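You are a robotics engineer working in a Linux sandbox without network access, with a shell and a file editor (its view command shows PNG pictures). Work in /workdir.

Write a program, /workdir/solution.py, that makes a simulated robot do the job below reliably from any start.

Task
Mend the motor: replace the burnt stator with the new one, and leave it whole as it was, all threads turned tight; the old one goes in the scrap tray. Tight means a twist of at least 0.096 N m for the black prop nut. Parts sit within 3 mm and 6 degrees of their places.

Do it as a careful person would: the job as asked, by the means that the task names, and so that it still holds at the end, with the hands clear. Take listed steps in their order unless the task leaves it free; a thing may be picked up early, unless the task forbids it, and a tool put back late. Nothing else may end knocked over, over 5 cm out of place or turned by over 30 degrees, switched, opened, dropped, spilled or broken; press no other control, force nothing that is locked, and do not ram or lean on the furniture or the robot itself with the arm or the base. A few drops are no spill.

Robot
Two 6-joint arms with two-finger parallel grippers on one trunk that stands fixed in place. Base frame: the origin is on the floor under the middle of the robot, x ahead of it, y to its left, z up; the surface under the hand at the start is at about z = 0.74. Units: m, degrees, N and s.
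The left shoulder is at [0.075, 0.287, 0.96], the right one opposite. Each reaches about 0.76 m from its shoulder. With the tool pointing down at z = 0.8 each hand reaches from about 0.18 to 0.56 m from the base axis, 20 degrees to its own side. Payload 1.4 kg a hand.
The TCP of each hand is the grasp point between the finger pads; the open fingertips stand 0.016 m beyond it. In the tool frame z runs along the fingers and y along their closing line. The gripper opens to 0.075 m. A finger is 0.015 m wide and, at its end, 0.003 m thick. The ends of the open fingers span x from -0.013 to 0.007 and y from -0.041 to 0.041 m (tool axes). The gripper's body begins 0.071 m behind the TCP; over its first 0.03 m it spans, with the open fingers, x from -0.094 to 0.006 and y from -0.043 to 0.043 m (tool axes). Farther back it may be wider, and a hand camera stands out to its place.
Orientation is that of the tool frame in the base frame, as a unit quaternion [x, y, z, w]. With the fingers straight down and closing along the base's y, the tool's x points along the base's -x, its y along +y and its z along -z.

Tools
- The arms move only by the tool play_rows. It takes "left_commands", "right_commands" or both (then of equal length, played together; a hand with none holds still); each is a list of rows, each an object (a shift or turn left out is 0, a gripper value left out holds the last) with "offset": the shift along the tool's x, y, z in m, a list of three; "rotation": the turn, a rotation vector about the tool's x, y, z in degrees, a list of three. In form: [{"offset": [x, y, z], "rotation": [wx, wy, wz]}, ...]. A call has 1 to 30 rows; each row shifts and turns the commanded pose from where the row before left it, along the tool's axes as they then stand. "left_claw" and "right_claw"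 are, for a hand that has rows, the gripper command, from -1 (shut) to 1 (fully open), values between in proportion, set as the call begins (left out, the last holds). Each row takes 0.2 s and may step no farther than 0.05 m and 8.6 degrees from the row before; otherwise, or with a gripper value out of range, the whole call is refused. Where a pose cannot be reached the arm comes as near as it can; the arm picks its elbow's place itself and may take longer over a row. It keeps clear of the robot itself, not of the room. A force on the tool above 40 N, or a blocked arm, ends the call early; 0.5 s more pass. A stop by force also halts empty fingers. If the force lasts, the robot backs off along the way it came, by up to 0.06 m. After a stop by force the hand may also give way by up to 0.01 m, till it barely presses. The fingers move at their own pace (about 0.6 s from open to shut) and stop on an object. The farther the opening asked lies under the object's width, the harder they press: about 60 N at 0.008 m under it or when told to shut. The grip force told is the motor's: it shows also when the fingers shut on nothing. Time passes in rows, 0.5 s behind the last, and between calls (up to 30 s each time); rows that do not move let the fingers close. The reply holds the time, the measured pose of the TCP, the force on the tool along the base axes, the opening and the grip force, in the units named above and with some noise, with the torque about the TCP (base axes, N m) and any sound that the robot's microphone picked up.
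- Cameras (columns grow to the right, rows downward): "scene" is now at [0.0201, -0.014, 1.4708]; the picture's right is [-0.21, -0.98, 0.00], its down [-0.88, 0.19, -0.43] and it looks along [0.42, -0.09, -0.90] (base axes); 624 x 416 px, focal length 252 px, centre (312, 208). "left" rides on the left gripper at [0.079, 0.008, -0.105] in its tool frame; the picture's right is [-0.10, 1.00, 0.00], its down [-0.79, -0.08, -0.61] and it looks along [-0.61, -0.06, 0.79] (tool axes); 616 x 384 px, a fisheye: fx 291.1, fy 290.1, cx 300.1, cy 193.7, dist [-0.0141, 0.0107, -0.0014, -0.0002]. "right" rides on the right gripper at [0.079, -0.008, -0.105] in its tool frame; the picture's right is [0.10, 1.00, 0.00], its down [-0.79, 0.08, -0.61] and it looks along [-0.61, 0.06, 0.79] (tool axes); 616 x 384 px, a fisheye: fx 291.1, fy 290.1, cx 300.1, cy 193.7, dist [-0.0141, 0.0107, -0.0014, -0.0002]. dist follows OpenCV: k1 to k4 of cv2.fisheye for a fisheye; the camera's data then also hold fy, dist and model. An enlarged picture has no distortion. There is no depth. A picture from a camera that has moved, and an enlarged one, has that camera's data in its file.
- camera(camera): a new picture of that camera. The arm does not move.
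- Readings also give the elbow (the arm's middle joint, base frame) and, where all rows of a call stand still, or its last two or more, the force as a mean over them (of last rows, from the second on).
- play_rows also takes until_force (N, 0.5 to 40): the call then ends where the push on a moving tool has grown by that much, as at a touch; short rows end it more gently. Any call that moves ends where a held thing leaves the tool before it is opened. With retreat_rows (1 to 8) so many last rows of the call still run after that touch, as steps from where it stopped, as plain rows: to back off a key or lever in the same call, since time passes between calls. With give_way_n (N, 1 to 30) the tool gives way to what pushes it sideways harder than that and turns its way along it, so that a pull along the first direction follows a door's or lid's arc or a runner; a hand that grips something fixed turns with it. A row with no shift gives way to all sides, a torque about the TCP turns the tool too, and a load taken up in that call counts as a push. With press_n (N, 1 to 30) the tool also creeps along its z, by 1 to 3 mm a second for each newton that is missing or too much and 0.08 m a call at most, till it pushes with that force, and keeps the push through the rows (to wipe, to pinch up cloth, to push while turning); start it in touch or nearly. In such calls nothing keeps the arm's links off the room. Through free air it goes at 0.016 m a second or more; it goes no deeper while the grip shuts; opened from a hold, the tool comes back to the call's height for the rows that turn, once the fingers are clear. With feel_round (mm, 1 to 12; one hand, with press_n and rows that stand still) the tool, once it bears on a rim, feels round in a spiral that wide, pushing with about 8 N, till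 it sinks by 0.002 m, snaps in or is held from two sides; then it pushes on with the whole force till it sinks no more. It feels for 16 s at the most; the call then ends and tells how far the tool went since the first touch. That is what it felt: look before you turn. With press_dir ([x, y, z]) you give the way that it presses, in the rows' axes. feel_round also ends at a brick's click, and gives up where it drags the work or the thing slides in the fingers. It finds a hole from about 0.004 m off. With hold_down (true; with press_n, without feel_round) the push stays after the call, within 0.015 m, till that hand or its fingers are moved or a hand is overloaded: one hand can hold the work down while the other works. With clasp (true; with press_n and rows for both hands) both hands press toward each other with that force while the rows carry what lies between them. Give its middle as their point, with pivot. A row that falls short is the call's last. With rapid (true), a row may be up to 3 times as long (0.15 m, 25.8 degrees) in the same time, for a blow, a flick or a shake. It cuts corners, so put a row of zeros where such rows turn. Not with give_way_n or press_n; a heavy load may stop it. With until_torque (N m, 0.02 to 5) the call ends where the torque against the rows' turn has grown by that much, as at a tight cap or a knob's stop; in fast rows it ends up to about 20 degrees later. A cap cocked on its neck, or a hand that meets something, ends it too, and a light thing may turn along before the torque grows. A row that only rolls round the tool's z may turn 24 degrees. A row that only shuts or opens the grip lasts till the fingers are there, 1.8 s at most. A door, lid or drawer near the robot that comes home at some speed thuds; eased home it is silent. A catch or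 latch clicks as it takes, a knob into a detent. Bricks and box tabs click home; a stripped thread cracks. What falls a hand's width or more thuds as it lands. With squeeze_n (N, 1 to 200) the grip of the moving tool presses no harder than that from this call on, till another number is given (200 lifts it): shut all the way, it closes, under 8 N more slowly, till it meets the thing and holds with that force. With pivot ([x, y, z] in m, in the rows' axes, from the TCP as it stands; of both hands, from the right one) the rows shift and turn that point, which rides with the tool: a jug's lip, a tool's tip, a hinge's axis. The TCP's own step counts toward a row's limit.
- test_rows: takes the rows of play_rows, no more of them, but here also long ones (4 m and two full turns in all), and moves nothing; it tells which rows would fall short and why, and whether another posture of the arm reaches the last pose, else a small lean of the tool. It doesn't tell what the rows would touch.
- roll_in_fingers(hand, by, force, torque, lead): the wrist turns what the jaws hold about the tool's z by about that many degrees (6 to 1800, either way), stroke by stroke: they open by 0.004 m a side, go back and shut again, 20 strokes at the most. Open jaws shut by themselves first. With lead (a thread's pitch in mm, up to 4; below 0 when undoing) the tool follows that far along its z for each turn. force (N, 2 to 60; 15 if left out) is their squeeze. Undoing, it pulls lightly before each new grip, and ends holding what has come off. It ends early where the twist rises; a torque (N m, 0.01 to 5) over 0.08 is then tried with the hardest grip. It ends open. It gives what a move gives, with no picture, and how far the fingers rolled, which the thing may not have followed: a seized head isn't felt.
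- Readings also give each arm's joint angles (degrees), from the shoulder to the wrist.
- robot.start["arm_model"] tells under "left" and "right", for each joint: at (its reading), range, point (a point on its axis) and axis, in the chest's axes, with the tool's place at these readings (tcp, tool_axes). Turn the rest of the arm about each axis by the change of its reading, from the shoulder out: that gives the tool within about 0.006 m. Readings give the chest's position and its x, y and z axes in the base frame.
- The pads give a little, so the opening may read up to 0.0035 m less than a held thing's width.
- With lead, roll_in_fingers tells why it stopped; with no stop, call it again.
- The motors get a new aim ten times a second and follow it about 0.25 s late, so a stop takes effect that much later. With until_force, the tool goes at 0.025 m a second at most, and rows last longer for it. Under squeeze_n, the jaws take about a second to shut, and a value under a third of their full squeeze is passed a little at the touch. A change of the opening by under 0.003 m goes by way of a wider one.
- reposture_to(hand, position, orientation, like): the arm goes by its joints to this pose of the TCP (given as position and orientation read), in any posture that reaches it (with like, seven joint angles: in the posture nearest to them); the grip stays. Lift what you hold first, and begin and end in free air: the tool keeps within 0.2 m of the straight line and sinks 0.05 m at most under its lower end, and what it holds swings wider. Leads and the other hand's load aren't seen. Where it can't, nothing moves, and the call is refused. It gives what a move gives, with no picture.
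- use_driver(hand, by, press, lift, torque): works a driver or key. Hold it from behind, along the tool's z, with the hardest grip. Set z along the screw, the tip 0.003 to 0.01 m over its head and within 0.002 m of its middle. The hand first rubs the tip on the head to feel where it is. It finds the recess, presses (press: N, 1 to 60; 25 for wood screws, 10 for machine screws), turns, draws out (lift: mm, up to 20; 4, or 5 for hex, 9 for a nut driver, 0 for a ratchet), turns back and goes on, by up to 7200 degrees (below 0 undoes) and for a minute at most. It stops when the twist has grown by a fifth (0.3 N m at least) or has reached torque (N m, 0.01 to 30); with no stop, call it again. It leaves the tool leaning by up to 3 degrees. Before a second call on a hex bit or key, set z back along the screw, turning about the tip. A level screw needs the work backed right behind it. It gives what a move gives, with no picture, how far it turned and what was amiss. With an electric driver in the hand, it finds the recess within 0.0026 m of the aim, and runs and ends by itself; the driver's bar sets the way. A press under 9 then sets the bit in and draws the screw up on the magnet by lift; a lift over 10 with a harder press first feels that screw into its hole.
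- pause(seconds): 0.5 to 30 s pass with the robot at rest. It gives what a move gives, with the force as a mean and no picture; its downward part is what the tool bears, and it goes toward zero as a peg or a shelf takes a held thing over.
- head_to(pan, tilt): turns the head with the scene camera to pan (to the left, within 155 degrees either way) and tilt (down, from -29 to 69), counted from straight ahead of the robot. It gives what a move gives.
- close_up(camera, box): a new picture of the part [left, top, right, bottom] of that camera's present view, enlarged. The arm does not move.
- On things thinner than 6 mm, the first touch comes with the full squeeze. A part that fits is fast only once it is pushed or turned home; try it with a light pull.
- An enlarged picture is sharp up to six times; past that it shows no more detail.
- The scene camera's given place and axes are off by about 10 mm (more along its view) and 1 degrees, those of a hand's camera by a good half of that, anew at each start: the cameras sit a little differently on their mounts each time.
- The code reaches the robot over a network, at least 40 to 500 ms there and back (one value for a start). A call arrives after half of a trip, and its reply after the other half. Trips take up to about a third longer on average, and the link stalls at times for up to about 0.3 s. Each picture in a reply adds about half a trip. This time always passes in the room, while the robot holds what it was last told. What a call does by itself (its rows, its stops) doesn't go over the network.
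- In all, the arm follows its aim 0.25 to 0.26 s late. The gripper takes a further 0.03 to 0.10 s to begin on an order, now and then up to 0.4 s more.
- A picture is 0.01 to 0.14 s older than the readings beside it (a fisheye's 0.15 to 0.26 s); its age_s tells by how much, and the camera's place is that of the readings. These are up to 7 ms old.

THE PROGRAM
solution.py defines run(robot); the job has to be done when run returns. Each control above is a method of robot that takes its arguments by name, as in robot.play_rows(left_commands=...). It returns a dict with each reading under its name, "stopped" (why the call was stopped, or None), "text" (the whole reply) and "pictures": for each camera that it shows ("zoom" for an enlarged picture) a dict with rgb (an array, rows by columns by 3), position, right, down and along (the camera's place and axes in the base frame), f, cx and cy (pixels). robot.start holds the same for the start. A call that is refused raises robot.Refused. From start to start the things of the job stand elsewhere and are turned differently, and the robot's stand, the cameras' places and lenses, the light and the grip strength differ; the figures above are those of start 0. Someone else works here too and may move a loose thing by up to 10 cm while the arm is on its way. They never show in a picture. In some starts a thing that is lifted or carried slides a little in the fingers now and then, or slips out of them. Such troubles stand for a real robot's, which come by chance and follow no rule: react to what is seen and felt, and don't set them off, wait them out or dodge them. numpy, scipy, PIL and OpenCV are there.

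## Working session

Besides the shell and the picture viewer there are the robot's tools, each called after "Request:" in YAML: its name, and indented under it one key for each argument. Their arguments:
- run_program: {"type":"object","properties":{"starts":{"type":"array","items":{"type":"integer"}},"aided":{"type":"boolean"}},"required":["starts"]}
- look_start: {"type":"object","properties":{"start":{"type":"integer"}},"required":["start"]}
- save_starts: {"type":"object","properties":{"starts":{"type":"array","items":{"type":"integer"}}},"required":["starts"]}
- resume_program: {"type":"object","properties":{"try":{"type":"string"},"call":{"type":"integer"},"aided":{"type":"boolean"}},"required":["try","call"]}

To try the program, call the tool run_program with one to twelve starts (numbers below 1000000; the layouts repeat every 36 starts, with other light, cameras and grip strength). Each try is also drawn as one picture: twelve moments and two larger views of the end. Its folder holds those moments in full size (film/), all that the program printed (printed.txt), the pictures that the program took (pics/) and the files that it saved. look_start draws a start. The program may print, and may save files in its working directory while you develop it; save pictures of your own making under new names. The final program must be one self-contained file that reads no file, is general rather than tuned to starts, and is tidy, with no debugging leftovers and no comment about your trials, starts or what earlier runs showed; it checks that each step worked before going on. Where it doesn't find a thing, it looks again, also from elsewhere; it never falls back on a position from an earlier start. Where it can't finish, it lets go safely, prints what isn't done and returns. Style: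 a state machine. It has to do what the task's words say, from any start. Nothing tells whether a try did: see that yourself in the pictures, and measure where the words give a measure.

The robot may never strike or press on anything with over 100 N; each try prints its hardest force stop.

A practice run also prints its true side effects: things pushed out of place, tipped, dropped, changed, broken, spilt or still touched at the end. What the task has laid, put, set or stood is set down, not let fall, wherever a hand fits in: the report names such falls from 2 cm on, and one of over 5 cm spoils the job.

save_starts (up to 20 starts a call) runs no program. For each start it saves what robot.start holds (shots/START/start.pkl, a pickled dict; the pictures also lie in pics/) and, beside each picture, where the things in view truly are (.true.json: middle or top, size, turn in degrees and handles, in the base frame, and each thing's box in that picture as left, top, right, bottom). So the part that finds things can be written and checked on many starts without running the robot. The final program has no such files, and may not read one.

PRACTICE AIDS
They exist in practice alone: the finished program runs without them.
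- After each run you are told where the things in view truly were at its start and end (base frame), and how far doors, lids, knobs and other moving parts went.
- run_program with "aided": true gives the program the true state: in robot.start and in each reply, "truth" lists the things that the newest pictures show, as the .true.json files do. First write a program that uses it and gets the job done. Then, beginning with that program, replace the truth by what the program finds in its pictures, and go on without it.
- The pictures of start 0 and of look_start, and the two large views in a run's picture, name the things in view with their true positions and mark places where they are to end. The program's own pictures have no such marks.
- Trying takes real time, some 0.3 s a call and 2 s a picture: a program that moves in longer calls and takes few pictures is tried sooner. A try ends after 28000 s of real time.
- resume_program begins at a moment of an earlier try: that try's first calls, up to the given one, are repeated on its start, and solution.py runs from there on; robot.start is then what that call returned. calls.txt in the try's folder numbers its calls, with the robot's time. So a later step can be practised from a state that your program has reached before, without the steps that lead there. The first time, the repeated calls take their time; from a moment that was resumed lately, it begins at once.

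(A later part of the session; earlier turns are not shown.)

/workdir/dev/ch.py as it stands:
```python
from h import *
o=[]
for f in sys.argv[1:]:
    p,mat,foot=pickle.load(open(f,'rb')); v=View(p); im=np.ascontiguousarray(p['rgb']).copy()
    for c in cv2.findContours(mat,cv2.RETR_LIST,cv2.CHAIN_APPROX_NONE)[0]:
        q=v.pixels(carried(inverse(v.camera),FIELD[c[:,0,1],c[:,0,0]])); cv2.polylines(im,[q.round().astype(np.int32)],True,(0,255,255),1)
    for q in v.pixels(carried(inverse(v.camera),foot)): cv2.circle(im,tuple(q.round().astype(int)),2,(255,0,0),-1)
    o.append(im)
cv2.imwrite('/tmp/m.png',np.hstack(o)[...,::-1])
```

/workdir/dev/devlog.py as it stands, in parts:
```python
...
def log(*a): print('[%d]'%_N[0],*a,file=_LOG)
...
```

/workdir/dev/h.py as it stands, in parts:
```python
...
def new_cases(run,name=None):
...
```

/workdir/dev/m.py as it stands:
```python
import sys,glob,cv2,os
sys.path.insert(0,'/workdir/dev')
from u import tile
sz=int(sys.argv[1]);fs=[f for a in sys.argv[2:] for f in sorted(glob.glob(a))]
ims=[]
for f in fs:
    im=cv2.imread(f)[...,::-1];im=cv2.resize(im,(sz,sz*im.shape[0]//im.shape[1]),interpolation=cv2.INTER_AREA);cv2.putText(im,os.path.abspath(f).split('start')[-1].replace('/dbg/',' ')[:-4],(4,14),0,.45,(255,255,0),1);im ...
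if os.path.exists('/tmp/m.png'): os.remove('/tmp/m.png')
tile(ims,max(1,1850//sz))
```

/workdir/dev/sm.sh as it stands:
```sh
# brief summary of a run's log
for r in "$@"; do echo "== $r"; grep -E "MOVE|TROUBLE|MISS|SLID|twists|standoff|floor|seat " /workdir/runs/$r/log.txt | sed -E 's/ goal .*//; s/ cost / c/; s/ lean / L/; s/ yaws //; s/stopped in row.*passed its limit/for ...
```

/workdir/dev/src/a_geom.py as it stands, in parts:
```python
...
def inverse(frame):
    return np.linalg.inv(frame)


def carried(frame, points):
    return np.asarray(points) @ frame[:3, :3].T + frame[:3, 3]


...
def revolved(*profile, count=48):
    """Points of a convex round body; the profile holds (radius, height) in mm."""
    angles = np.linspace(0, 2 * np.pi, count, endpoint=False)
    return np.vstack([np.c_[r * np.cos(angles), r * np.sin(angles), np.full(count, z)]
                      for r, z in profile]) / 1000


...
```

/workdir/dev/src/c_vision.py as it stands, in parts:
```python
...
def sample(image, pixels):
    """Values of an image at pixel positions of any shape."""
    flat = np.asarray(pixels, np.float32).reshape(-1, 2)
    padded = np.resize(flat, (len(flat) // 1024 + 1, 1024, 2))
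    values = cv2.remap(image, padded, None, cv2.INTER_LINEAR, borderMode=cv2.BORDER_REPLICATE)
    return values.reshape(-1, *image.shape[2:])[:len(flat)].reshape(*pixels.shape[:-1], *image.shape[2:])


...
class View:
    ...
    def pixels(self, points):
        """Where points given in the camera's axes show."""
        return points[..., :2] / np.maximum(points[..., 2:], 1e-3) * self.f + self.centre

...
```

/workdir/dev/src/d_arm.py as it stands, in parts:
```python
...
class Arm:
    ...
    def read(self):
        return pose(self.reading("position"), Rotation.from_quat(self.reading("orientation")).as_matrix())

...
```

```bash
cd /workdir/runs; sh ../dev/sm.sh 027_start69 027_start39; for s in 9 48; do echo == $s; grep -B5 TROUBLE 027_start$s/log.txt | cut -c1-280; done; grep -c MISS 027*/log.txt; grep -h twists 027*/log.txt
```

```text
== 027_start69

[7] MOVE spinner right c0.52 L-0[24, -45]; floor -0.7;
[38] MOVE prop nut right c6.66 L-5[-6, -6];
[73] TROUBLE the motor stand doesn't show where it was;
[75] MOVE prop nut right c0.91 L-5[1, 1];
[158] MOVE prop nut right c0.66 L-6[63, -45]; floor -1.7;
[175] MOVE collar right c1.04 L5[61, -45]; floor -2.0;
[210] MOVE propeller right c0.84 L15[76, -40]; floor -1.3;
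[242] MOVE bell right c0.77 L-0[31, 0]; floor -0.7;
[273] MOVE burnt stator right c5.07 L49[46, 28]; SLID; floor 1.9;
[302] TROUBLE the burnt stator doesn't show where it was;
[310] MOVE burnt stator right c13.33 L49[37, 25];
[312] TROUBLE the burnt stator doesn't show where it was;
[320] MOVE burnt stator right c13.63 L49[36, 25]; floor -1.4; floor 18.2;
[385] TROUBLE the new stator wasn't found;
[407] TROUBLE the new stator wasn't found;
== 027_start39

[7] MOVE spinner right c1.17 L10[33, 60]; floor -1.7;
[40] MOVE prop nut right c0.30 L5[33, 33];
[142] MOVE prop nut right c1.88 L6[93, 45]; floor -2.6;
[160] MOVE collar right c2.64 L20[33, 45]; floor -1.2;
[191] MOVE propeller right c1.03 L10[33, 110]; SLID; floor -1.2;
[224] MOVE bell right c4.30 L40[33, -30];
[229] TROUBLE the motor stand doesn't show where it was;
[231] MOVE bell right c4.30 L40[33, -30];
[236] TROUBLE the motor stand doesn't show where it was;
[238] MOVE bell right c4.27 L40[34, -30];
[243] TROUBLE the motor stand doesn't show where it was;
[245] MOVE bell right c4.30 L40[33, -30]; floor 1.0;
[276] MOVE burnt stator right c2.52 L35[33, 45];
[298] TROUBLE the right arm stopped: force at 40 N ;
[298] MOVE burnt stator right c2.98 L35[32, 135]; floor 1.2;
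[315] MOVE burnt stator right c3.40 L35[135, 45]; floor 0.7;
[337] TROUBLE the right arm stopped: force at 43 N ;
== 9
[282] STATE choose burnt stator cpu 26
[282] MOVE new stator right cost 0.14 lean -0 yaws [97, -19] goal [ 0.4293 -0.2125  0.786 ] -109
[282] STATE pick_up new stator cpu 26
 .283 r 25 {'right_claw': 0.328} t 609.1 p [ 278.3 -178.4  784.1] lag [-2.2 -0.2  1. ] [ 0.3  0.4 -0.6] F [0.04, 0.18, 0.46] Tz -0.04 w 49.5 0.0 
[284] recognise new stator q0.58 c0.47 [ 280.  -185.4  736. ] d [-0.5 -7.2 -4. ] yaw 5.0 tilt 2.5
[284] TROUBLE the new stator doesn't show where it was
--
 .642 r 3  t 1320.4 p [ 428.1 -212.2  851. ] lag [-0.5 -0.   3.4] [0.1 0.  0.4] F [0.65, -0.3, 5.01] Tz 0.0 w 16.9 57.5 
 .643 r 3  t 1322.0 p [ 428.2 -212.1  850.5] lag [-0.3  0.1  4.4] [0.1 0.  0.4] F [0.77, -0.62, 9.89] Tz 0.01 w 16.9 56.4 
 .644 r 3  t 1323.5 p [ 428.1 -212.1  850.3] lag [-0.4  0.1  5.8] [0.1 0.  0.4] F [1.25, -0.47, 13.06] Tz 0.02 w 16.9 57.1 
 .645 r 3  t 1325.1 p [ 428.5 -211.8  851.6] lag [0.  0.4 1.3] [ 0.2 -0.1  0.3] F [-1.19, -0.14, 3.01] Tz 0.03 w 16.9 57.1 
[645] seat -4.5
[645] TROUBLE the spinner wasn't heard to snap on
== 48
[569] hold [-2.6 -0.6 10.6] [14.7  9.8  0.4]
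[569] STATE put_on prop nut cpu 41
[570]       TRUTH black prop nut [0.41, -0.069] [0.881, 0.893] yaw 110.0 tilt 1
 .570 l 30  t 1042.9 p [400.4 -62.1 893.8] lag [ -12.2 -105.    13.2] [ -0.3  -0.9 155.9] F [-1.7, 2.1, -0.6] Tz -0.05 w 22.5 56.1 left hand out of reach, approached as far as the arm can: row 6 (row 6: joint 4 at its end (1 is at the shoulder); short by 0.002 m and 4.0 degrees)
[571]       TRUTH black prop nut [0.411, -0.07] [0.883, 0.895] yaw 110.0 tilt 1
[571] TROUBLE the left arm stopped: the pose is out of reach
--
[571] MOVE prop nut left cost 1.41 lean -10 yaws [-150, 60] goal [0.465 0.165 0.74 ] 45
[571] STATE lay_down prop nut cpu 42
[572]       TRUTH black prop nut [0.406, -0.064] [0.877, 0.889] yaw 113.0 tilt 0
 .572 l 30  t 1046.0 p [398.2 -55.4 890.8] lag [ -67.8 -220.5   70.3] [  0.3  -1.2 156.9] F [2.5, -3.6, 1.1] Tz -0.02 w 22.5 55.6 left hand out of reach, approached as far as the arm can: row 3 (row 3: joint 4 at its end (1 is at the shoulder); short by 0.004 m and 4.0 degrees)
[573]       TRUTH black prop nut [0.406, -0.064] [0.878, 0.89] yaw 113.0 tilt 0
[573] TROUBLE the left arm stopped: the pose is out of reach
027_start37/log.txt:2
027_start39/log.txt:0
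027_start46/log.txt:0
027_start48/log.txt:1
027_start61/log.txt:0
027_start64/log.txt:4
027_start69/log.txt:0
027_start9/log.txt:0
[688] twists [0.29]
[629] twists [0.16, 0.5]
[738] twists [0.28]
[588] twists [0.16, 0.19, 0.17, 0.19, 0.36]
[663] twists [0.26]
[603] twists [0.28]
```

```bash
cd /workdir/dev; R=/workdir/runs; python3 ch.py $R/027_start69/dbg/038_chart.pkl $R/027_start39/dbg/224_chart.pkl; cp /tmp/m.png /tmp/m1.png; python3 m.py 420 "$R/027_start69/dbg/073_s*" "$R/027_start69/dbg/302_*" "$R/027_start69/dbg/312_*" "$R/027_start39/dbg/229_s*" "$R/027_start39/dbg/226_s*" "$R/027_start9/dbg/284_*"; grep -E "TRUTH motor test" $R/027_start69/log.txt | cut -c1-100 | head; awk '/^ \.(5[2-9]|6[0-3]) /' $R/027_start69/log.txt | cut -c1-180;  awk '/^ \.(29[3-8]) |^\[29[3-8]\]/' $R/027_start39/log.txt | cut -c1-180
```

```text
[0]       TRUTH motor test stand [0.445, -0.113] [0.74, 0.856] yaw -110.0 tilt 0
[53]       TRUTH motor test stand [0.449, -0.118] [0.74, 0.856] yaw -105.0 tilt 0
[71]       TRUTH motor test stand [0.451, -0.12] [0.74, 0.856] yaw -103.0 tilt 0
[94]       TRUTH motor test stand [0.454, -0.124] [0.74, 0.856] yaw -100.0 tilt 0
[97]       TRUTH motor test stand [0.455, -0.125] [0.74, 0.856] yaw -99.0 tilt 0
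 .52 r 2 {'squeeze_n': 200, 'right_claw': -1.0} t 77.0 p [ 427.5 -112.   843.4] lag [-2.2  1.3 -0.4] [0.3 0.4 0.4] F [1.59, 1.07, 1.04] Tz 0.01 w 22.6 59.1 
 .53 r 19  t 81.4 p [ 429.2 -115.9  843. ] lag [ 2.3 -3.3  0.1] [-0.8 -0.6 -0.3] F [4.01, 0.3, 2.04] Tz -0.04 w 22.6 58.8 
 .54 r 11 {'rapid': True, 'right_claw': 0.032} t 84.8 p [ 427.3 -112.9  842.6] lag [-2.4  0.4 -1.6] [0.1 0.6 0.6] F [1.81, 1.0, -0.48] Tz -0.01 w 38.6 0.0 
 .55 r 2 {'squeeze_n': 200, 'right_claw': -1.0} t 86.0 p [ 428.7 -112.   842.5] lag [-1.   1.3 -1.7] [0.3 0.3 0.4] F [2.21, 1.18, -0.12] Tz 0.04 w 22.7 59.3 
 .56 r 19  t 90.4 p [ 425.9 -119.9  842. ] lag [-0.9 -7.1 -0.1] [-1.9  0.3 -0.4] F [-1.09, -5.11, 0.46] Tz -0.03 w 22.7 58.8 
 .57 r 11 {'rapid': True, 'right_claw': 0.032} t 93.5 p [ 427.4 -113.2  842.7] lag [-2.2  0.1 -1.8] [0.2 0.7 0.8] F [1.89, 0.39, -0.33] Tz 0.0 w 38.7 0.1 
 .58 r 2 {'squeeze_n': 200, 'right_claw': -1.0} t 94.8 p [ 428.8 -112.1  842.9] lag [-0.9  1.2 -1.6] [0.2 0.3 0.4] F [1.97, 1.31, -0.04] Tz 0.06 w 22.7 58.7 
 .59 r 19  t 99.2 p [ 426.6 -120.2  842.2] lag [-0.2 -7.4 -0.2] [-1.8  0.1 -0.3] F [3.53, -1.11, 1.76] Tz -0.06 w 22.9 59.2 
 .60 r 11 {'rapid': True, 'right_claw': 0.032} t 102.1 p [ 427.2 -114.2  842.8] lag [-2.5 -0.9 -2.1] [0.1 0.6 0.8] F [1.78, 0.95, -0.29] Tz 0.01 w 38.9 0.0 
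 .61 r 3  t 103.3 p [ 429.9 -111.6  845.4] lag [-0.3 -0.2 -1.4] [0.3 0.2 0.7] F [-0.35, -0.07, -0.66] Tz 0.0 w 38.9 0.1 
 .62 r 3  t 104.5 p [ 427.9 -112.   844.8] lag [-1. -0. -2.] [0.2 0.5 0.7] F [2.33, 0.56, -0.07] Tz -0.03 w 38.9 0.0 
 .63 r 2 {'squeeze_n': 200, 'right_claw': -1.0} t 105.7 p [ 428.7 -111.7  845. ] lag [-0.3  0.3 -1.8] [0.3 0.2 0. ] F [3.59, 1.19, 0.03] Tz 0.04 w 22.9 58.7 
[293]       TRUTH burnt stator [0.547, 0.08] [0.804, 0.821] yaw -136.0 tilt 1
 .293 r 15  t 633.6 p [557.8  82.6 819.7] lag [-2.4 -3.4 -5. ] [-0.9  0.7 -0.7] F [2.48, 1.74, -0.95] Tz -0.01 w 33.8 51.7 
[294] recognise scrap tray q0.91 c0.99 [563.8  91.8 742.9] d [-2.  -0.1  2.9] yaw -44.8 tilt 0.1
[295] recognise burnt stator q0.86 c1.00 [557.4  82.2 809. ] d [-0.2 -0.2  0.1] yaw 44.2 tilt 1.2
[295] hold [ 0.4 -0.1 10.7] [ -0.4 -35.2   0.3]
[296]       TRUTH burnt stator [0.543, 0.078] [0.789, 0.807] yaw -136.0 tilt 2
 .296 r 6  t 636.9 p [554.6  78.  799.7] lag [-3.9 -8.  12.3] [-2.2  0.7 -0.6] F [1.19, 2.27, 20.47] Tz -0.22 w 33.8 51.4 
[297]       TRUTH burnt stator [0.544, 0.078] [0.789, 0.808] yaw -135.0 tilt 3
 .297 r 8  t 639.3 p [555.   77.6 801. ] lag [-3.6 -8.3 36.5] [-3.1 -0.7 -0.3] F [1.5, 5.65, 38.64] Tz -0.09 w 33.8 51.8 stops so far: 1, the hardest at 40 N | stopped in row 8 (ri
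[298]       TRUTH burnt stator [0.544, 0.077] [0.789, 0.808] yaw -135.0 tilt 3
[298] TROUBLE the right arm stopped: stopped in row 8 (right hand): the force on the tool passed its limit at 40 N (the readings are from after the stop); the commanded pose is now
[298] STATE recover burnt stator cpu 61
[298] STATE set_aside burnt stator cpu 61
[298] MOVE burnt stator right cost 2.98 lean 35 yaws [32, 135] goal [0.4125 0.0525 0.74  ] 135
[298] STATE lay_down burnt stator cpu 61
```

View /tmp/m1.png

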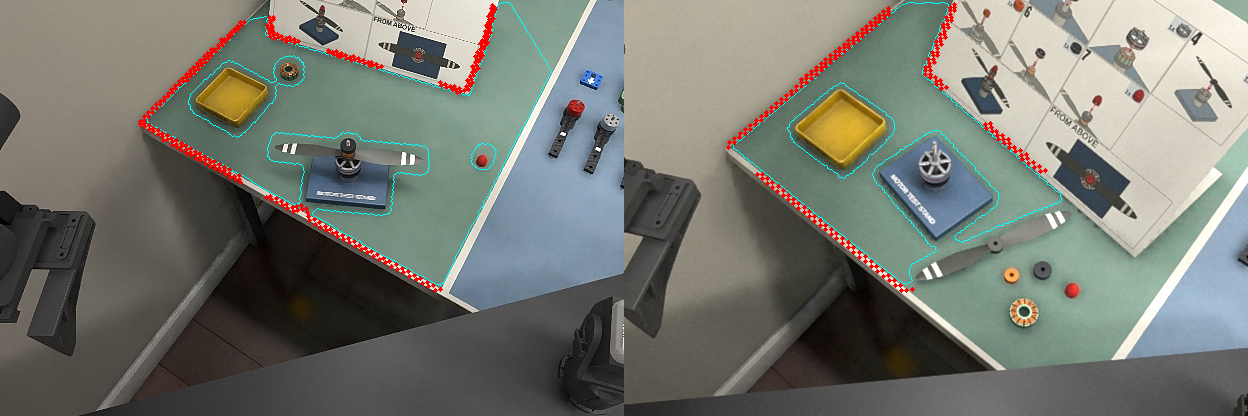

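View /tmp/m.png

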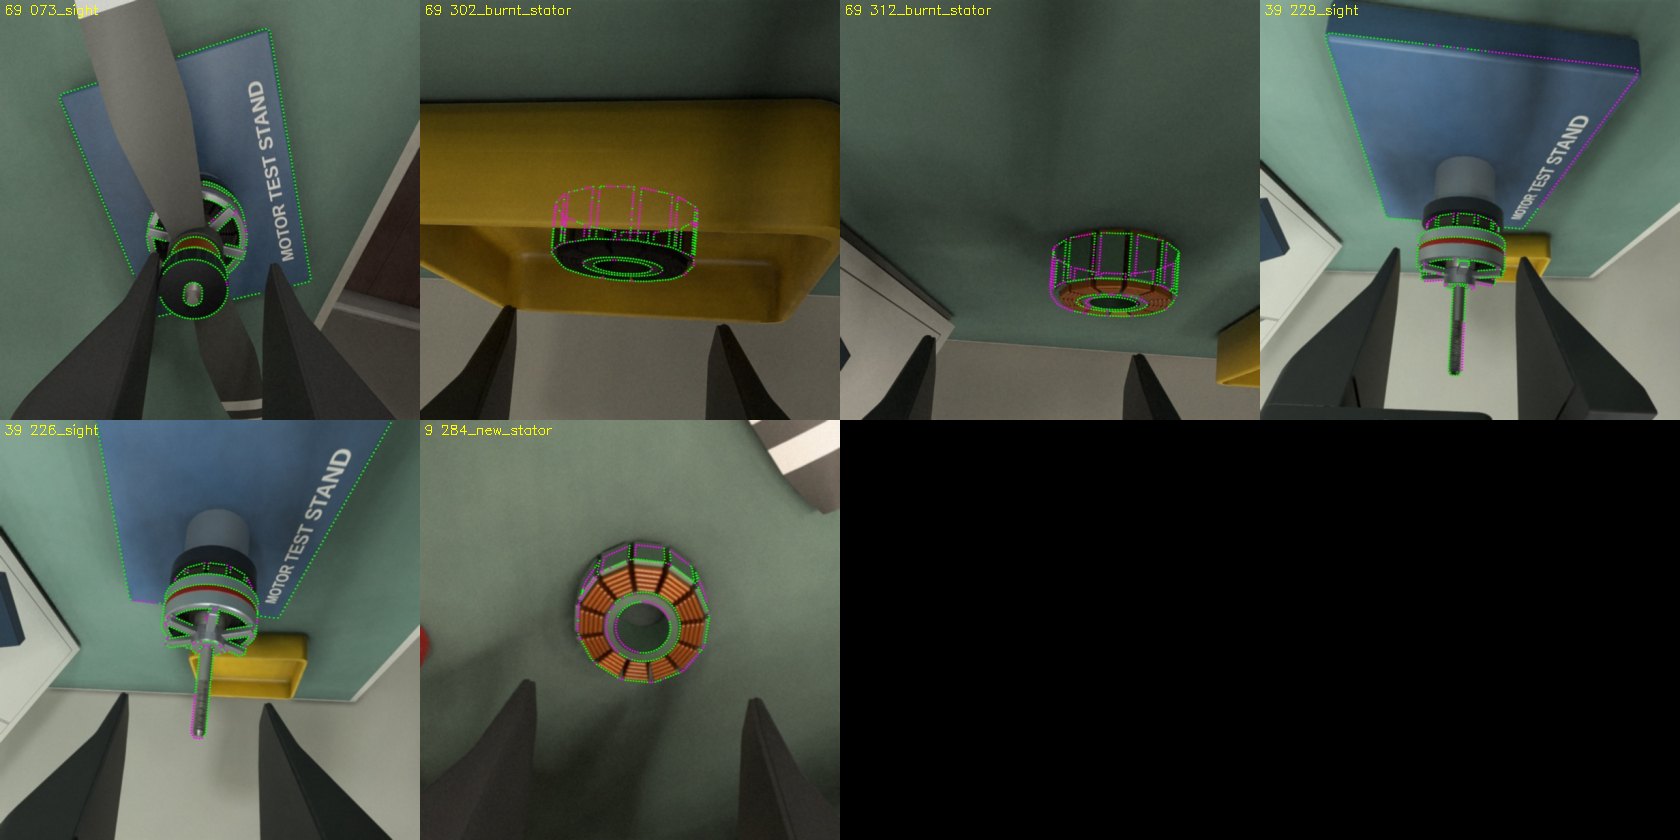

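```bash
cd /workdir/runs; awk '/^ \.(4[3-9]|5[0-3]) |^\[(4[3-9]|5[0-3])\] (sight|rec)/' 027_start69/log.txt | cut -c1-170; echo; awk '/^ \.(63[5-9]|64[0-9]) |^\[(63[0-9]|64[0-9])\]/' 027_start9/log.txt | grep -v -E "STATE|sight" | cut -c1-170; echo; grep -B9 MISS 027_start64/log.txt | grep -v "^ \." | cut -c1-140 | head -30; sh ../dev/sm.sh 027_start64 027_start37 027_start48| grep MISS
```

```text
[43] sight q0.98 moved [-0.   0.1  0.6] turn 0.2 twist 2.1
[43] recognise prop nut q0.93 c1.00 [ 427.8 -112.4  835.4] d [0.  0.  0.1] yaw 69.6 tilt 0.0
 .44 r 3  t 67.2 p [ 428.1 -112.9  845.1] lag [-0.1 -2.3  1.4] [-0.4  0.  -0.1] F [-2.5, -0.98, 0.31] Tz -0.01 w 38.9 0.0 
 .45 r 3  t 68.4 p [ 428.2 -112.5  844.1] lag [ 0.2 -2.2  1.7] [-0.3 -0.1 -0.1] F [0.3, -0.56, 0.68] Tz 0.02 w 38.9 0.0 
 .46 r 6 {'rapid': True, 'right_claw': 0.032} t 70.2 p [ 424.2 -112.3  841.3] lag [-3.5  0.1 -2.4] [ 0.3  0.9 -0.5] F [2.47, 1.53, -0.14] Tz -0.03 w 38.9 0.1 
[47] sight q0.97 moved [-1.1  0.5 -0.2] turn 0.3 twist 2.1
[47] recognise prop nut q0.97 c1.00 [ 427.8 -112.5  835.4] d [-0.  0.  0.] yaw 69.5 tilt 0.0
 .48 r 9 {'rapid': True, 'right_claw': 0.032} t 73.0 p [ 424.6 -111.1  842.8] lag [-3.   1.3 -1. ] [0.2 0.8 0.7] F [1.75, 0.97, -0.84] Tz 0.01 w 38.9 0.0 
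[49] sight q0.97 moved [-0.8 -0.  -0.7] turn 0.9 twist 2.1
 .50 r 3  t 74.5 p [ 424.4 -110.9  842.3] lag [-3.2  1.5 -1.5] [0.2 0.8 0.7] F [2.54, 0.77, 0.05] Tz 0.01 w 38.9 0.1 
 .51 r 3  t 75.8 p [ 427.7 -111.7  843.7] lag [-2.   1.6 -0.1] [0.3 0.4 0.4] F [-0.86, 0.24, -0.54] Tz 0.01 w 38.9 0.2 
 .52 r 2 {'squeeze_n': 200, 'right_claw': -1.0} t 77.0 p [ 427.5 -112.   843.4] lag [-2.2  1.3 -0.4] [0.3 0.4 0.4] F [1.59, 1.07, 1.04] Tz 0.01 w 22.6 59.1 
 .53 r 19  t 81.4 p [ 429.2 -115.9  843. ] lag [ 2.3 -3.3  0.1] [-0.8 -0.6 -0.3] F [4.01, 0.3, 2.04] Tz -0.04 w 22.6 58.8 

[630]       TRUTH red spinner [0.444, -0.219] [0.859, 0.882] yaw -138.0 tilt 8
[631]       TRUTH red spinner [0.445, -0.219] [0.859, 0.882] yaw -138.0 tilt 8
[632]       TRUTH red spinner [0.445, -0.219] [0.858, 0.881] yaw -138.0 tilt 8
[634]       TRUTH red spinner [0.445, -0.219] [0.856, 0.88] yaw -138.0 tilt 8
[635]       TRUTH red spinner [0.445, -0.219] [0.855, 0.879] yaw -138.0 tilt 9
 .635 r 3  t 1309.2 p [ 428.9 -212.   860.1] lag [0.1 0.2 1.4] [0.1 0.1 0.4] F [0.13, 0.0, 0.48] Tz -0.02 w 16.9 57.1 
[636]       TRUTH red spinner [0.446, -0.219] [0.855, 0.878] yaw -138.0 tilt 9
 .636 r 3  t 1310.9 p [ 429.1 -212.   859.2] lag [0.3 0.2 2.6] [0.1 0.1 0.4] F [0.01, 0.09, 0.52] Tz 0.04 w 16.9 57.3 
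[637]       TRUTH red spinner [0.445, -0.219] [0.852, 0.876] yaw -138.0 tilt 9
 .637 r 3  t 1312.5 p [ 428.1 -212.   856.9] lag [-0.7  0.2  1.8] [0.1 0.1 0.4] F [-0.01, -0.36, 0.58] Tz 0.04 w 16.9 57.4 
[638]       TRUTH red spinner [0.445, -0.219] [0.852, 0.875] yaw -138.0 tilt 9
 .638 r 3  t 1314.1 p [ 428.2 -212.3  855.9] lag [-0.5 -0.1  2.3] [0.1 0.1 0.4] F [-0.45, 0.0, 0.85] Tz 0.03 w 16.9 57.2 
[639]       TRUTH red spinner [0.445, -0.219] [0.849, 0.873] yaw -138.0 tilt 9
 .639 r 3  t 1315.6 p [ 428.5 -212.1  853.9] lag [-0.2  0.1  1.8] [0.1 0.  0.4] F [0.27, 0.19, 0.64] Tz 0.0 w 16.9 57.4 
[640]       TRUTH red spinner [0.445, -0.219] [0.848, 0.872] yaw -138.0 tilt 9
 .640 r 3  t 1317.2 p [ 428.5 -212.6  852.6] lag [-0.1 -0.4  2. ] [0.1 0.  0.4] F [0.63, -0.5, 1.15] Tz 0.0 w 16.9 56.6 
[641]       TRUTH red spinner [0.445, -0.219] [0.847, 0.871] yaw -138.0 tilt 9
 .641 r 3  t 1318.9 p [ 428.2 -212.3  851.5] lag [-0.4 -0.1  2.4] [0.1 0.  0.4] F [-0.12, 0.01, 2.22] Tz 0.02 w 16.9 57.0 
 .642 r 3  t 1320.4 p [ 428.1 -212.2  851. ] lag [-0.5 -0.   3.4] [0.1 0.  0.4] F [0.65, -0.3, 5.01] Tz 0.0 w 16.9 57.5 
 .643 r 3  t 1322.0 p [ 428.2 -212.1  850.5] lag [-0.3  0.1  4.4] [0.1 0.  0.4] F [0.77, -0.62, 9.89] Tz 0.01 w 16.9 56.4 
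 .644 r 3  t 1323.5 p [ 428.1 -212.1  850.3] lag [-0.4  0.1  5.8] [0.1 0.  0.4] F [1.25, -0.47, 13.06] Tz 0.02 w 16.9 57.1 
 .645 r 3  t 1325.1 p [ 428.5 -211.8  851.6] lag [0.  0.4 1.3] [ 0.2 -0.1  0.3] F [-1.19, -0.14, 3.01] Tz 0.03 w 16.9 57.1 
[645] seat -4.5
[645] TROUBLE the spinner wasn't heard to snap on
[646]       TRUTH red spinner [0.445, -0.219] [0.866, 0.89] yaw -138.0 tilt 8
 .646 r 8 {'squeeze_n': 200, 'right_claw': -1.0} t 1327.7 p [ 428.5 -212.5  871.6] lag [ 0.  -0.3 -3.1] [0.2 0.2 0.2] F [0.15, 0.16, -0.88] Tz 0.0 w 16.9 57.0 
[646] MOVE spinner right cost 0.52 lean 9 yaws [72, 43] goal [ 0.3025 -0.2     0.74  ] 90
[647]       TRUTH red spinner [0.318, -0.205] [0.815, 0.838] yaw -90.0 tilt 8
 .647 r 16  t 1332.3 p [ 299.6 -202.6  820.4] lag [-1.9 -1.6  2.3] [-0.6  0.1 -0.5] F [-0.01, -0.19, 0.51] Tz -0.03 w 16.9 57.3 
[648] bare 64 0
[649] recognise spinner q0.85 c0.98 [ 300.6 -201.7  812.3] d [ 0.1  0.  -0. ] yaw 89.4 tilt 0.6
[649] hold [-1.   1.   8.1] [-47.1  -9.1   3.6]

[400]       TRUTH long propeller [0.452, -0.146] [0.857, 0.868] yaw -14.0 tilt 1
[401]       TRUTH long propeller [0.453, -0.145] [0.856, 0.867] yaw -14.0 tilt 0
[402]       TRUTH long propeller [0.454, -0.145] [0.856, 0.866] yaw -14.0 tilt 0
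[403]       TRUTH long propeller [0.453, -0.145] [0.856, 0.866] yaw -14.0 tilt 0
[404] MISS
--
[495]       TRUTH black prop nut [0.452, -0.147] [0.857, 0.869] yaw 1.0 tilt 0
[496]       TRUTH black prop nut [0.452, -0.146] [0.857, 0.869] yaw 1.0 tilt 0
[497]       TRUTH black prop nut [0.452, -0.147] [0.856, 0.868] yaw 1.0 tilt 0
[499] MISS
--
[514]       TRUTH black prop nut [0.453, -0.146] [0.858, 0.87] yaw 1.0 tilt 0
[515]       TRUTH black prop nut [0.452, -0.146] [0.856, 0.869] yaw 1.0 tilt 0
[516]       TRUTH black prop nut [0.453, -0.146] [0.856, 0.868] yaw 1.0 tilt 0
[518] MISS
--
[532]       TRUTH black prop nut [0.452, -0.146] [0.858, 0.87] yaw 1.0 tilt 0
[533]       TRUTH black prop nut [0.452, -0.146] [0.857, 0.869] yaw 1.0 tilt 0
[534]       TRUTH black prop nut [0.452, -0.146] [0.856, 0.868] yaw 1.0 tilt 0
[536] MISS
[377] MOVE propeller right c0.22 L-0[80, 75]; floor 0.2; MISS; seat -1.7; standoff -0.5 yaw 0.1;
[470] MOVE prop nut right c0.08 L-0[31, 75]; floor 0.7; MISS; MISS; MISS; seat -0.8; standoff 6.1 yaw -0.7; standoff prop yaw 0.3;
[498] MOVE collar right c0.31 L15[61, 72]; floor 0.8; MISS; seat 2.1; standoff -0.4 yaw 0.5; standoff prop yaw -0.0;
[691] MOVE spinner right c0.22 L5[89, 72]; floor 1.2; MISS; seat -2.2; standoff 0.4 yaw -0.1; standoff prop yaw -0.0; standoff prop yaw 0.1;
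[435] MOVE propeller left c0.32 L10[-50, 43]; floor 0.3; MISS; seat -1.4; standoff -0.7 yaw -0.1;
```

```bash
cd /workdir/dev; cat > r1.py <<'EOF'
from h import *
import collections
Q=collections.defaultdict(list); W=collections.defaultdict(list)
for run in sorted(os.listdir('/workdir/runs')):
    if run[:3] not in('026','027'): continue
    L=open('/workdir/runs/%s/log.txt'%run).read()
    for m in re.finditer(r'\[(\d+)\] sight q(\S+)',L): Q['sight'].append(float(m.group(2)))
    for n,nm,mk,gs,reach,slack,fr in new_cases(run):
        if 'stator' in nm and reach!=.012 or n<5 and 'stator' in nm and '[%d] recognise new stator q0.9'%n in L:
            v=mk(); px=v.pixels(carried(inverse(v.camera)@fr,revolved((13,14.6)))); c=np.median(sample(v.colours,px),0)
            W[nm].append((round(float(c[0]),2),round(float(c[0]-c[2]),2),run[4:],n))
print(np.percentile(Q['sight'],[1,3,10,50]))
for k,w in W.items(): w.sort(key=lambda x:x[1]); print(k,len(w),w[:8],w[-8:])
EOF
python3 r1.py
```

```text
[0.8073 0.86   0.89   0.94  ]
new stator 78 [(0.57, 0.38, 'start9', 318), (0.53, 0.39, 'start48', 312), (0.75, 0.46, 'start48', 312), (0.67, 0.51, 'start9', 306), (0.72, 0.52, 'start48', 344), (0.62, 0.53, 'start58', 362), (0.6, 0.53, 'start61', 311), (0.61, 0.54, 'start61', 297)] [(1.41, 1.11, 'start46', 311), (1.39, 1.12, 'start61', 277), (1.46, 1.16, 'start9', 288), (1.5, 1.17, 'start9', 284), (1.84, 1.19, 'start46', 299), (1.89, 1.28, 'start46', 289), (1.93, 1.31, 'start46', 299), (1.96, 1.32, 'start46', 296)]
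burnt stator 94 [(0.05, 0.02, 'start44', 309), (0.08, 0.02, 'start58', 335), (0.1, 0.02, 'start37', 275), (0.1, 0.02, 'start37', 275), (0.1, 0.02, 'start37', 311), (0.09, 0.03, 'start58', 298), (0.07, 0.03, 'start58', 327), (0.15, 0.03, 'start37', 304)] [(0.46, 0.19, 'start9', 707), (0.51, 0.2, 'start46', 680), (0.85, 0.36, 'start69', 356), (0.85, 0.37, 'start69', 353), (0.8, 0.44, 'start69', 343), (0.84, 0.59, 'start69', 362), (0.91, 0.64, 'start69', 312), (1.06, 0.77, 'start69', 322)]
```

```bash
cd /workdir/runs; awk '/^\[(61[0-9]|62[0-9])\]/' 027_start9/log.txt | grep -v -E "STATE|sight" | cut -c1-130 | head -24; echo; awk '/^ \.(48[2-9]|49[0-9]) |^\[(47[0-9]|48[0-9]|49[0-9])\]/' 027_start64/log.txt | grep -v -E "STATE" | sed -E 's/ Tz.*//; s/ +/ /g' | cut -c1-150; cd ../dev;  R=/workdir/runs; python3 m.py 500 "$R/027_start64/dbg/49[0-4]*"  "$R/027_start9/dbg/6[12]?_spin*"
```

```text
[614] floor 2.2
[616] recognise spinner q0.94 c0.99 [ 343.3 -159.1  742.8] d [-0.4  0.3  0. ] yaw 119.3 tilt 0.1
[617]       TRUTH red spinner [0.361, -0.159] [0.741, 0.761] yaw -59.0 tilt 1
[618]       TRUTH red spinner [0.36, -0.16] [0.765, 0.785] yaw -59.0 tilt 0
[619] recognise spinner q0.80 c0.99 [ 343.  -159.7  767.3] d [ 0.8 -0.2  0. ] yaw 119.5 tilt 0.3
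[619] hold [-0.1  0.3  6.8] [-45.2  -0.1   0. ]
[620]       TRUTH red spinner [0.445, -0.22] [0.871, 0.891] yaw -137.0 tilt 0
[622]       TRUTH red spinner [0.445, -0.219] [0.864, 0.884] yaw -137.0 tilt 1
[623] recognise spinner q0.65 c0.98 [ 428.1 -212.2  863.5] d [-0.4  0.  -0. ] yaw 41.3 tilt 0.4
[623] SLID
[623] recognise spinner q0.87 c0.97 [ 428.1 -212.6  862.2] d [-0.3 -0.3 -1.4] yaw 43.2 tilt 9.7
[623] hold [-0.9  0.9  8.1] [-47.2  -9.1   3.5]
[625]       TRUTH red spinner [0.444, -0.219] [0.86, 0.883] yaw -138.0 tilt 8
[628]       TRUTH red spinner [0.445, -0.219] [0.86, 0.884] yaw -138.0 tilt 8

[470] mat shares {'motor': 0.01, 'scrap': 0.0, 'spinn': 0.27, 'burnt': 0.0, 'prop ': 0.4}
[470] MOVE prop nut right cost 0.08 lean -0 yaws [31, 75] goal [ 0.4593 -0.1379 0.835 ] 75
[472] recognise prop nut q0.94 c0.99 [311.6 -89.4 738.6] d [-2.3 -0.5 -2. ] yaw 30.2 tilt 0.6
[478] floor 0.7
[480] recognise prop nut q0.92 c1.00 [310.6 -88.7 739.3] d [-1. 0.8 -0. ] yaw 30.6 tilt 0.1
[482] TRUTH black prop nut [0.304, -0.095] [0.741, 0.753] yaw -43.0 tilt 0
 .482 r 2 {'squeeze_n': 200, 'right_claw': -1.0} t 753.9 p [309.9 -88.3 748.8] lag [-0.8 1.5 -0.8] [ 0.3 0.3 -0.1] F [-0.06, 0.06, -0.08]
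[483] TRUTH black prop nut [0.303, -0.095] [0.765, 0.777] yaw -43.0 tilt 0
 .483 r 6 t 755.7 p [309.4 -88.7 772.7] lag [-1.3 1.2 -1.9] [ 0.1 0.5 -0.1] F [0.74, 0.2, -1.03]
[484] recognise prop nut q0.91 c1.00 [309.7 -88.4 763.2] d [-0.3 0.6 0. ] yaw 30.8 tilt 0.3
[484] hold [-0.5 -0.1 9.5] [-0.3 0.1 0.6]
[485] TRUTH black prop nut [0.449, -0.145] [0.874, 0.886] yaw 1.0 tilt 1
 .485 r 16 t 759.8 p [ 456.5 -139.1 881.2] lag [-2.6 -0.7 1.7] [-0. 0.1 -0.4] F [-0.65, -0.28, 0.25]
[486] sight q0.90 moved [-0.8 1.5 1. ] turn 0.2 twist 2.9
[487] TRUTH black prop nut [0.449, -0.146] [0.866, 0.879] yaw 1.0 tilt 0
 .487 r 3 t 761.3 p [ 456.6 -138.6 874.5] lag [-2.6 -0.2 1. ] [-0.1 0. -0.3] F [-1.48, -0.69, 0.04]
[488] TRUTH black prop nut [0.452, -0.145] [0.866, 0.879] yaw 1.0 tilt 1
 .488 r 3 t 762.5 p [ 459.1 -137.8 874.7] lag [-1.7 0.4 1.1] [-0.1 -0.1 -0.3] F [-2.33, -1.12, -0.4]
[489] recognise prop nut q0.86 c1.00 [ 459.2 -137.4 865.2] d [ 0.1 -0. 0. ] yaw 75.1 tilt 0.3
[489] hold [-0.5 -0. 9.5] [-0.4 0.1 0.7]
[490] sight q0.92 moved [-0. 0.1 0. ] turn 0.1 twist 2.8
[491] TRUTH black prop nut [0.452, -0.146] [0.861, 0.873] yaw 1.0 tilt 0
 .491 r 3 t 764.3 p [ 459.3 -138.9 869. ] lag [-1.5 -0.1 1.7] [-0.3 0.2 -0.4] F [-2.32, -1.02, -0.14]
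[493] TRUTH black prop nut [0.453, -0.146] [0.86, 0.872] yaw 1.0 tilt 0
 .493 r 3 t 765.7 p [ 460.1 -138.6 868.1] lag [-0.7 -0.1 1.9] [-0.2 -0. -0.4] F [-0.06, 0.15, 0.54]
[494] TRUTH black prop nut [0.453, -0.146] [0.859, 0.871] yaw 1.0 tilt 0
 .494 r 3 t 766.9 p [ 460. -138. 867.3] lag [-0.3 0.5 2.3] [-0.2 0.1 -0.3] F [-0.33, 0.06, 0.5]
[495] TRUTH black prop nut [0.452, -0.147] [0.857, 0.869] yaw 1.0 tilt 0
 .495 r 3 t 768.1 p [ 459.3 -139. 864.9] lag [-0.7 -0.4 1.1] [-0.2 0.1 -0.4] F [-0.2, 0.04, 0.14]
[496] TRUTH black prop nut [0.452, -0.146] [0.857, 0.869] yaw 1.0 tilt 0
 .496 r 3 t 769.2 p [ 459.5 -138.9 864.7] lag [-0.4 -0.5 2.1] [-0.2 0.1 -0.4] F [-1.57, 0.16, 0.16]
[497] TRUTH black prop nut [0.452, -0.147] [0.856, 0.868] yaw 1.0 tilt 0
 .497 r 3 t 770.4 p [ 459.6 -138.7 863.8] lag [-0.1 -0.5 2.4] [-0.2 0.1 -0.3] F [-0.38, 0.07, 3.25]
 .498 r 3 t 771.6 p [ 459.3 -138.5 863.8] lag [-0.2 -0.5 3.6] [-0.2 0.1 -0.3] F [1.8, 0.88, 6.93]
 .499 r 3 t 772.8 p [ 458.8 -138.2 864.2] lag [-0.7 -0.2 0.4] [-0.2 0.1 -0.3] F [-0.56, -0.05, 2.38]
[499] MISS
```

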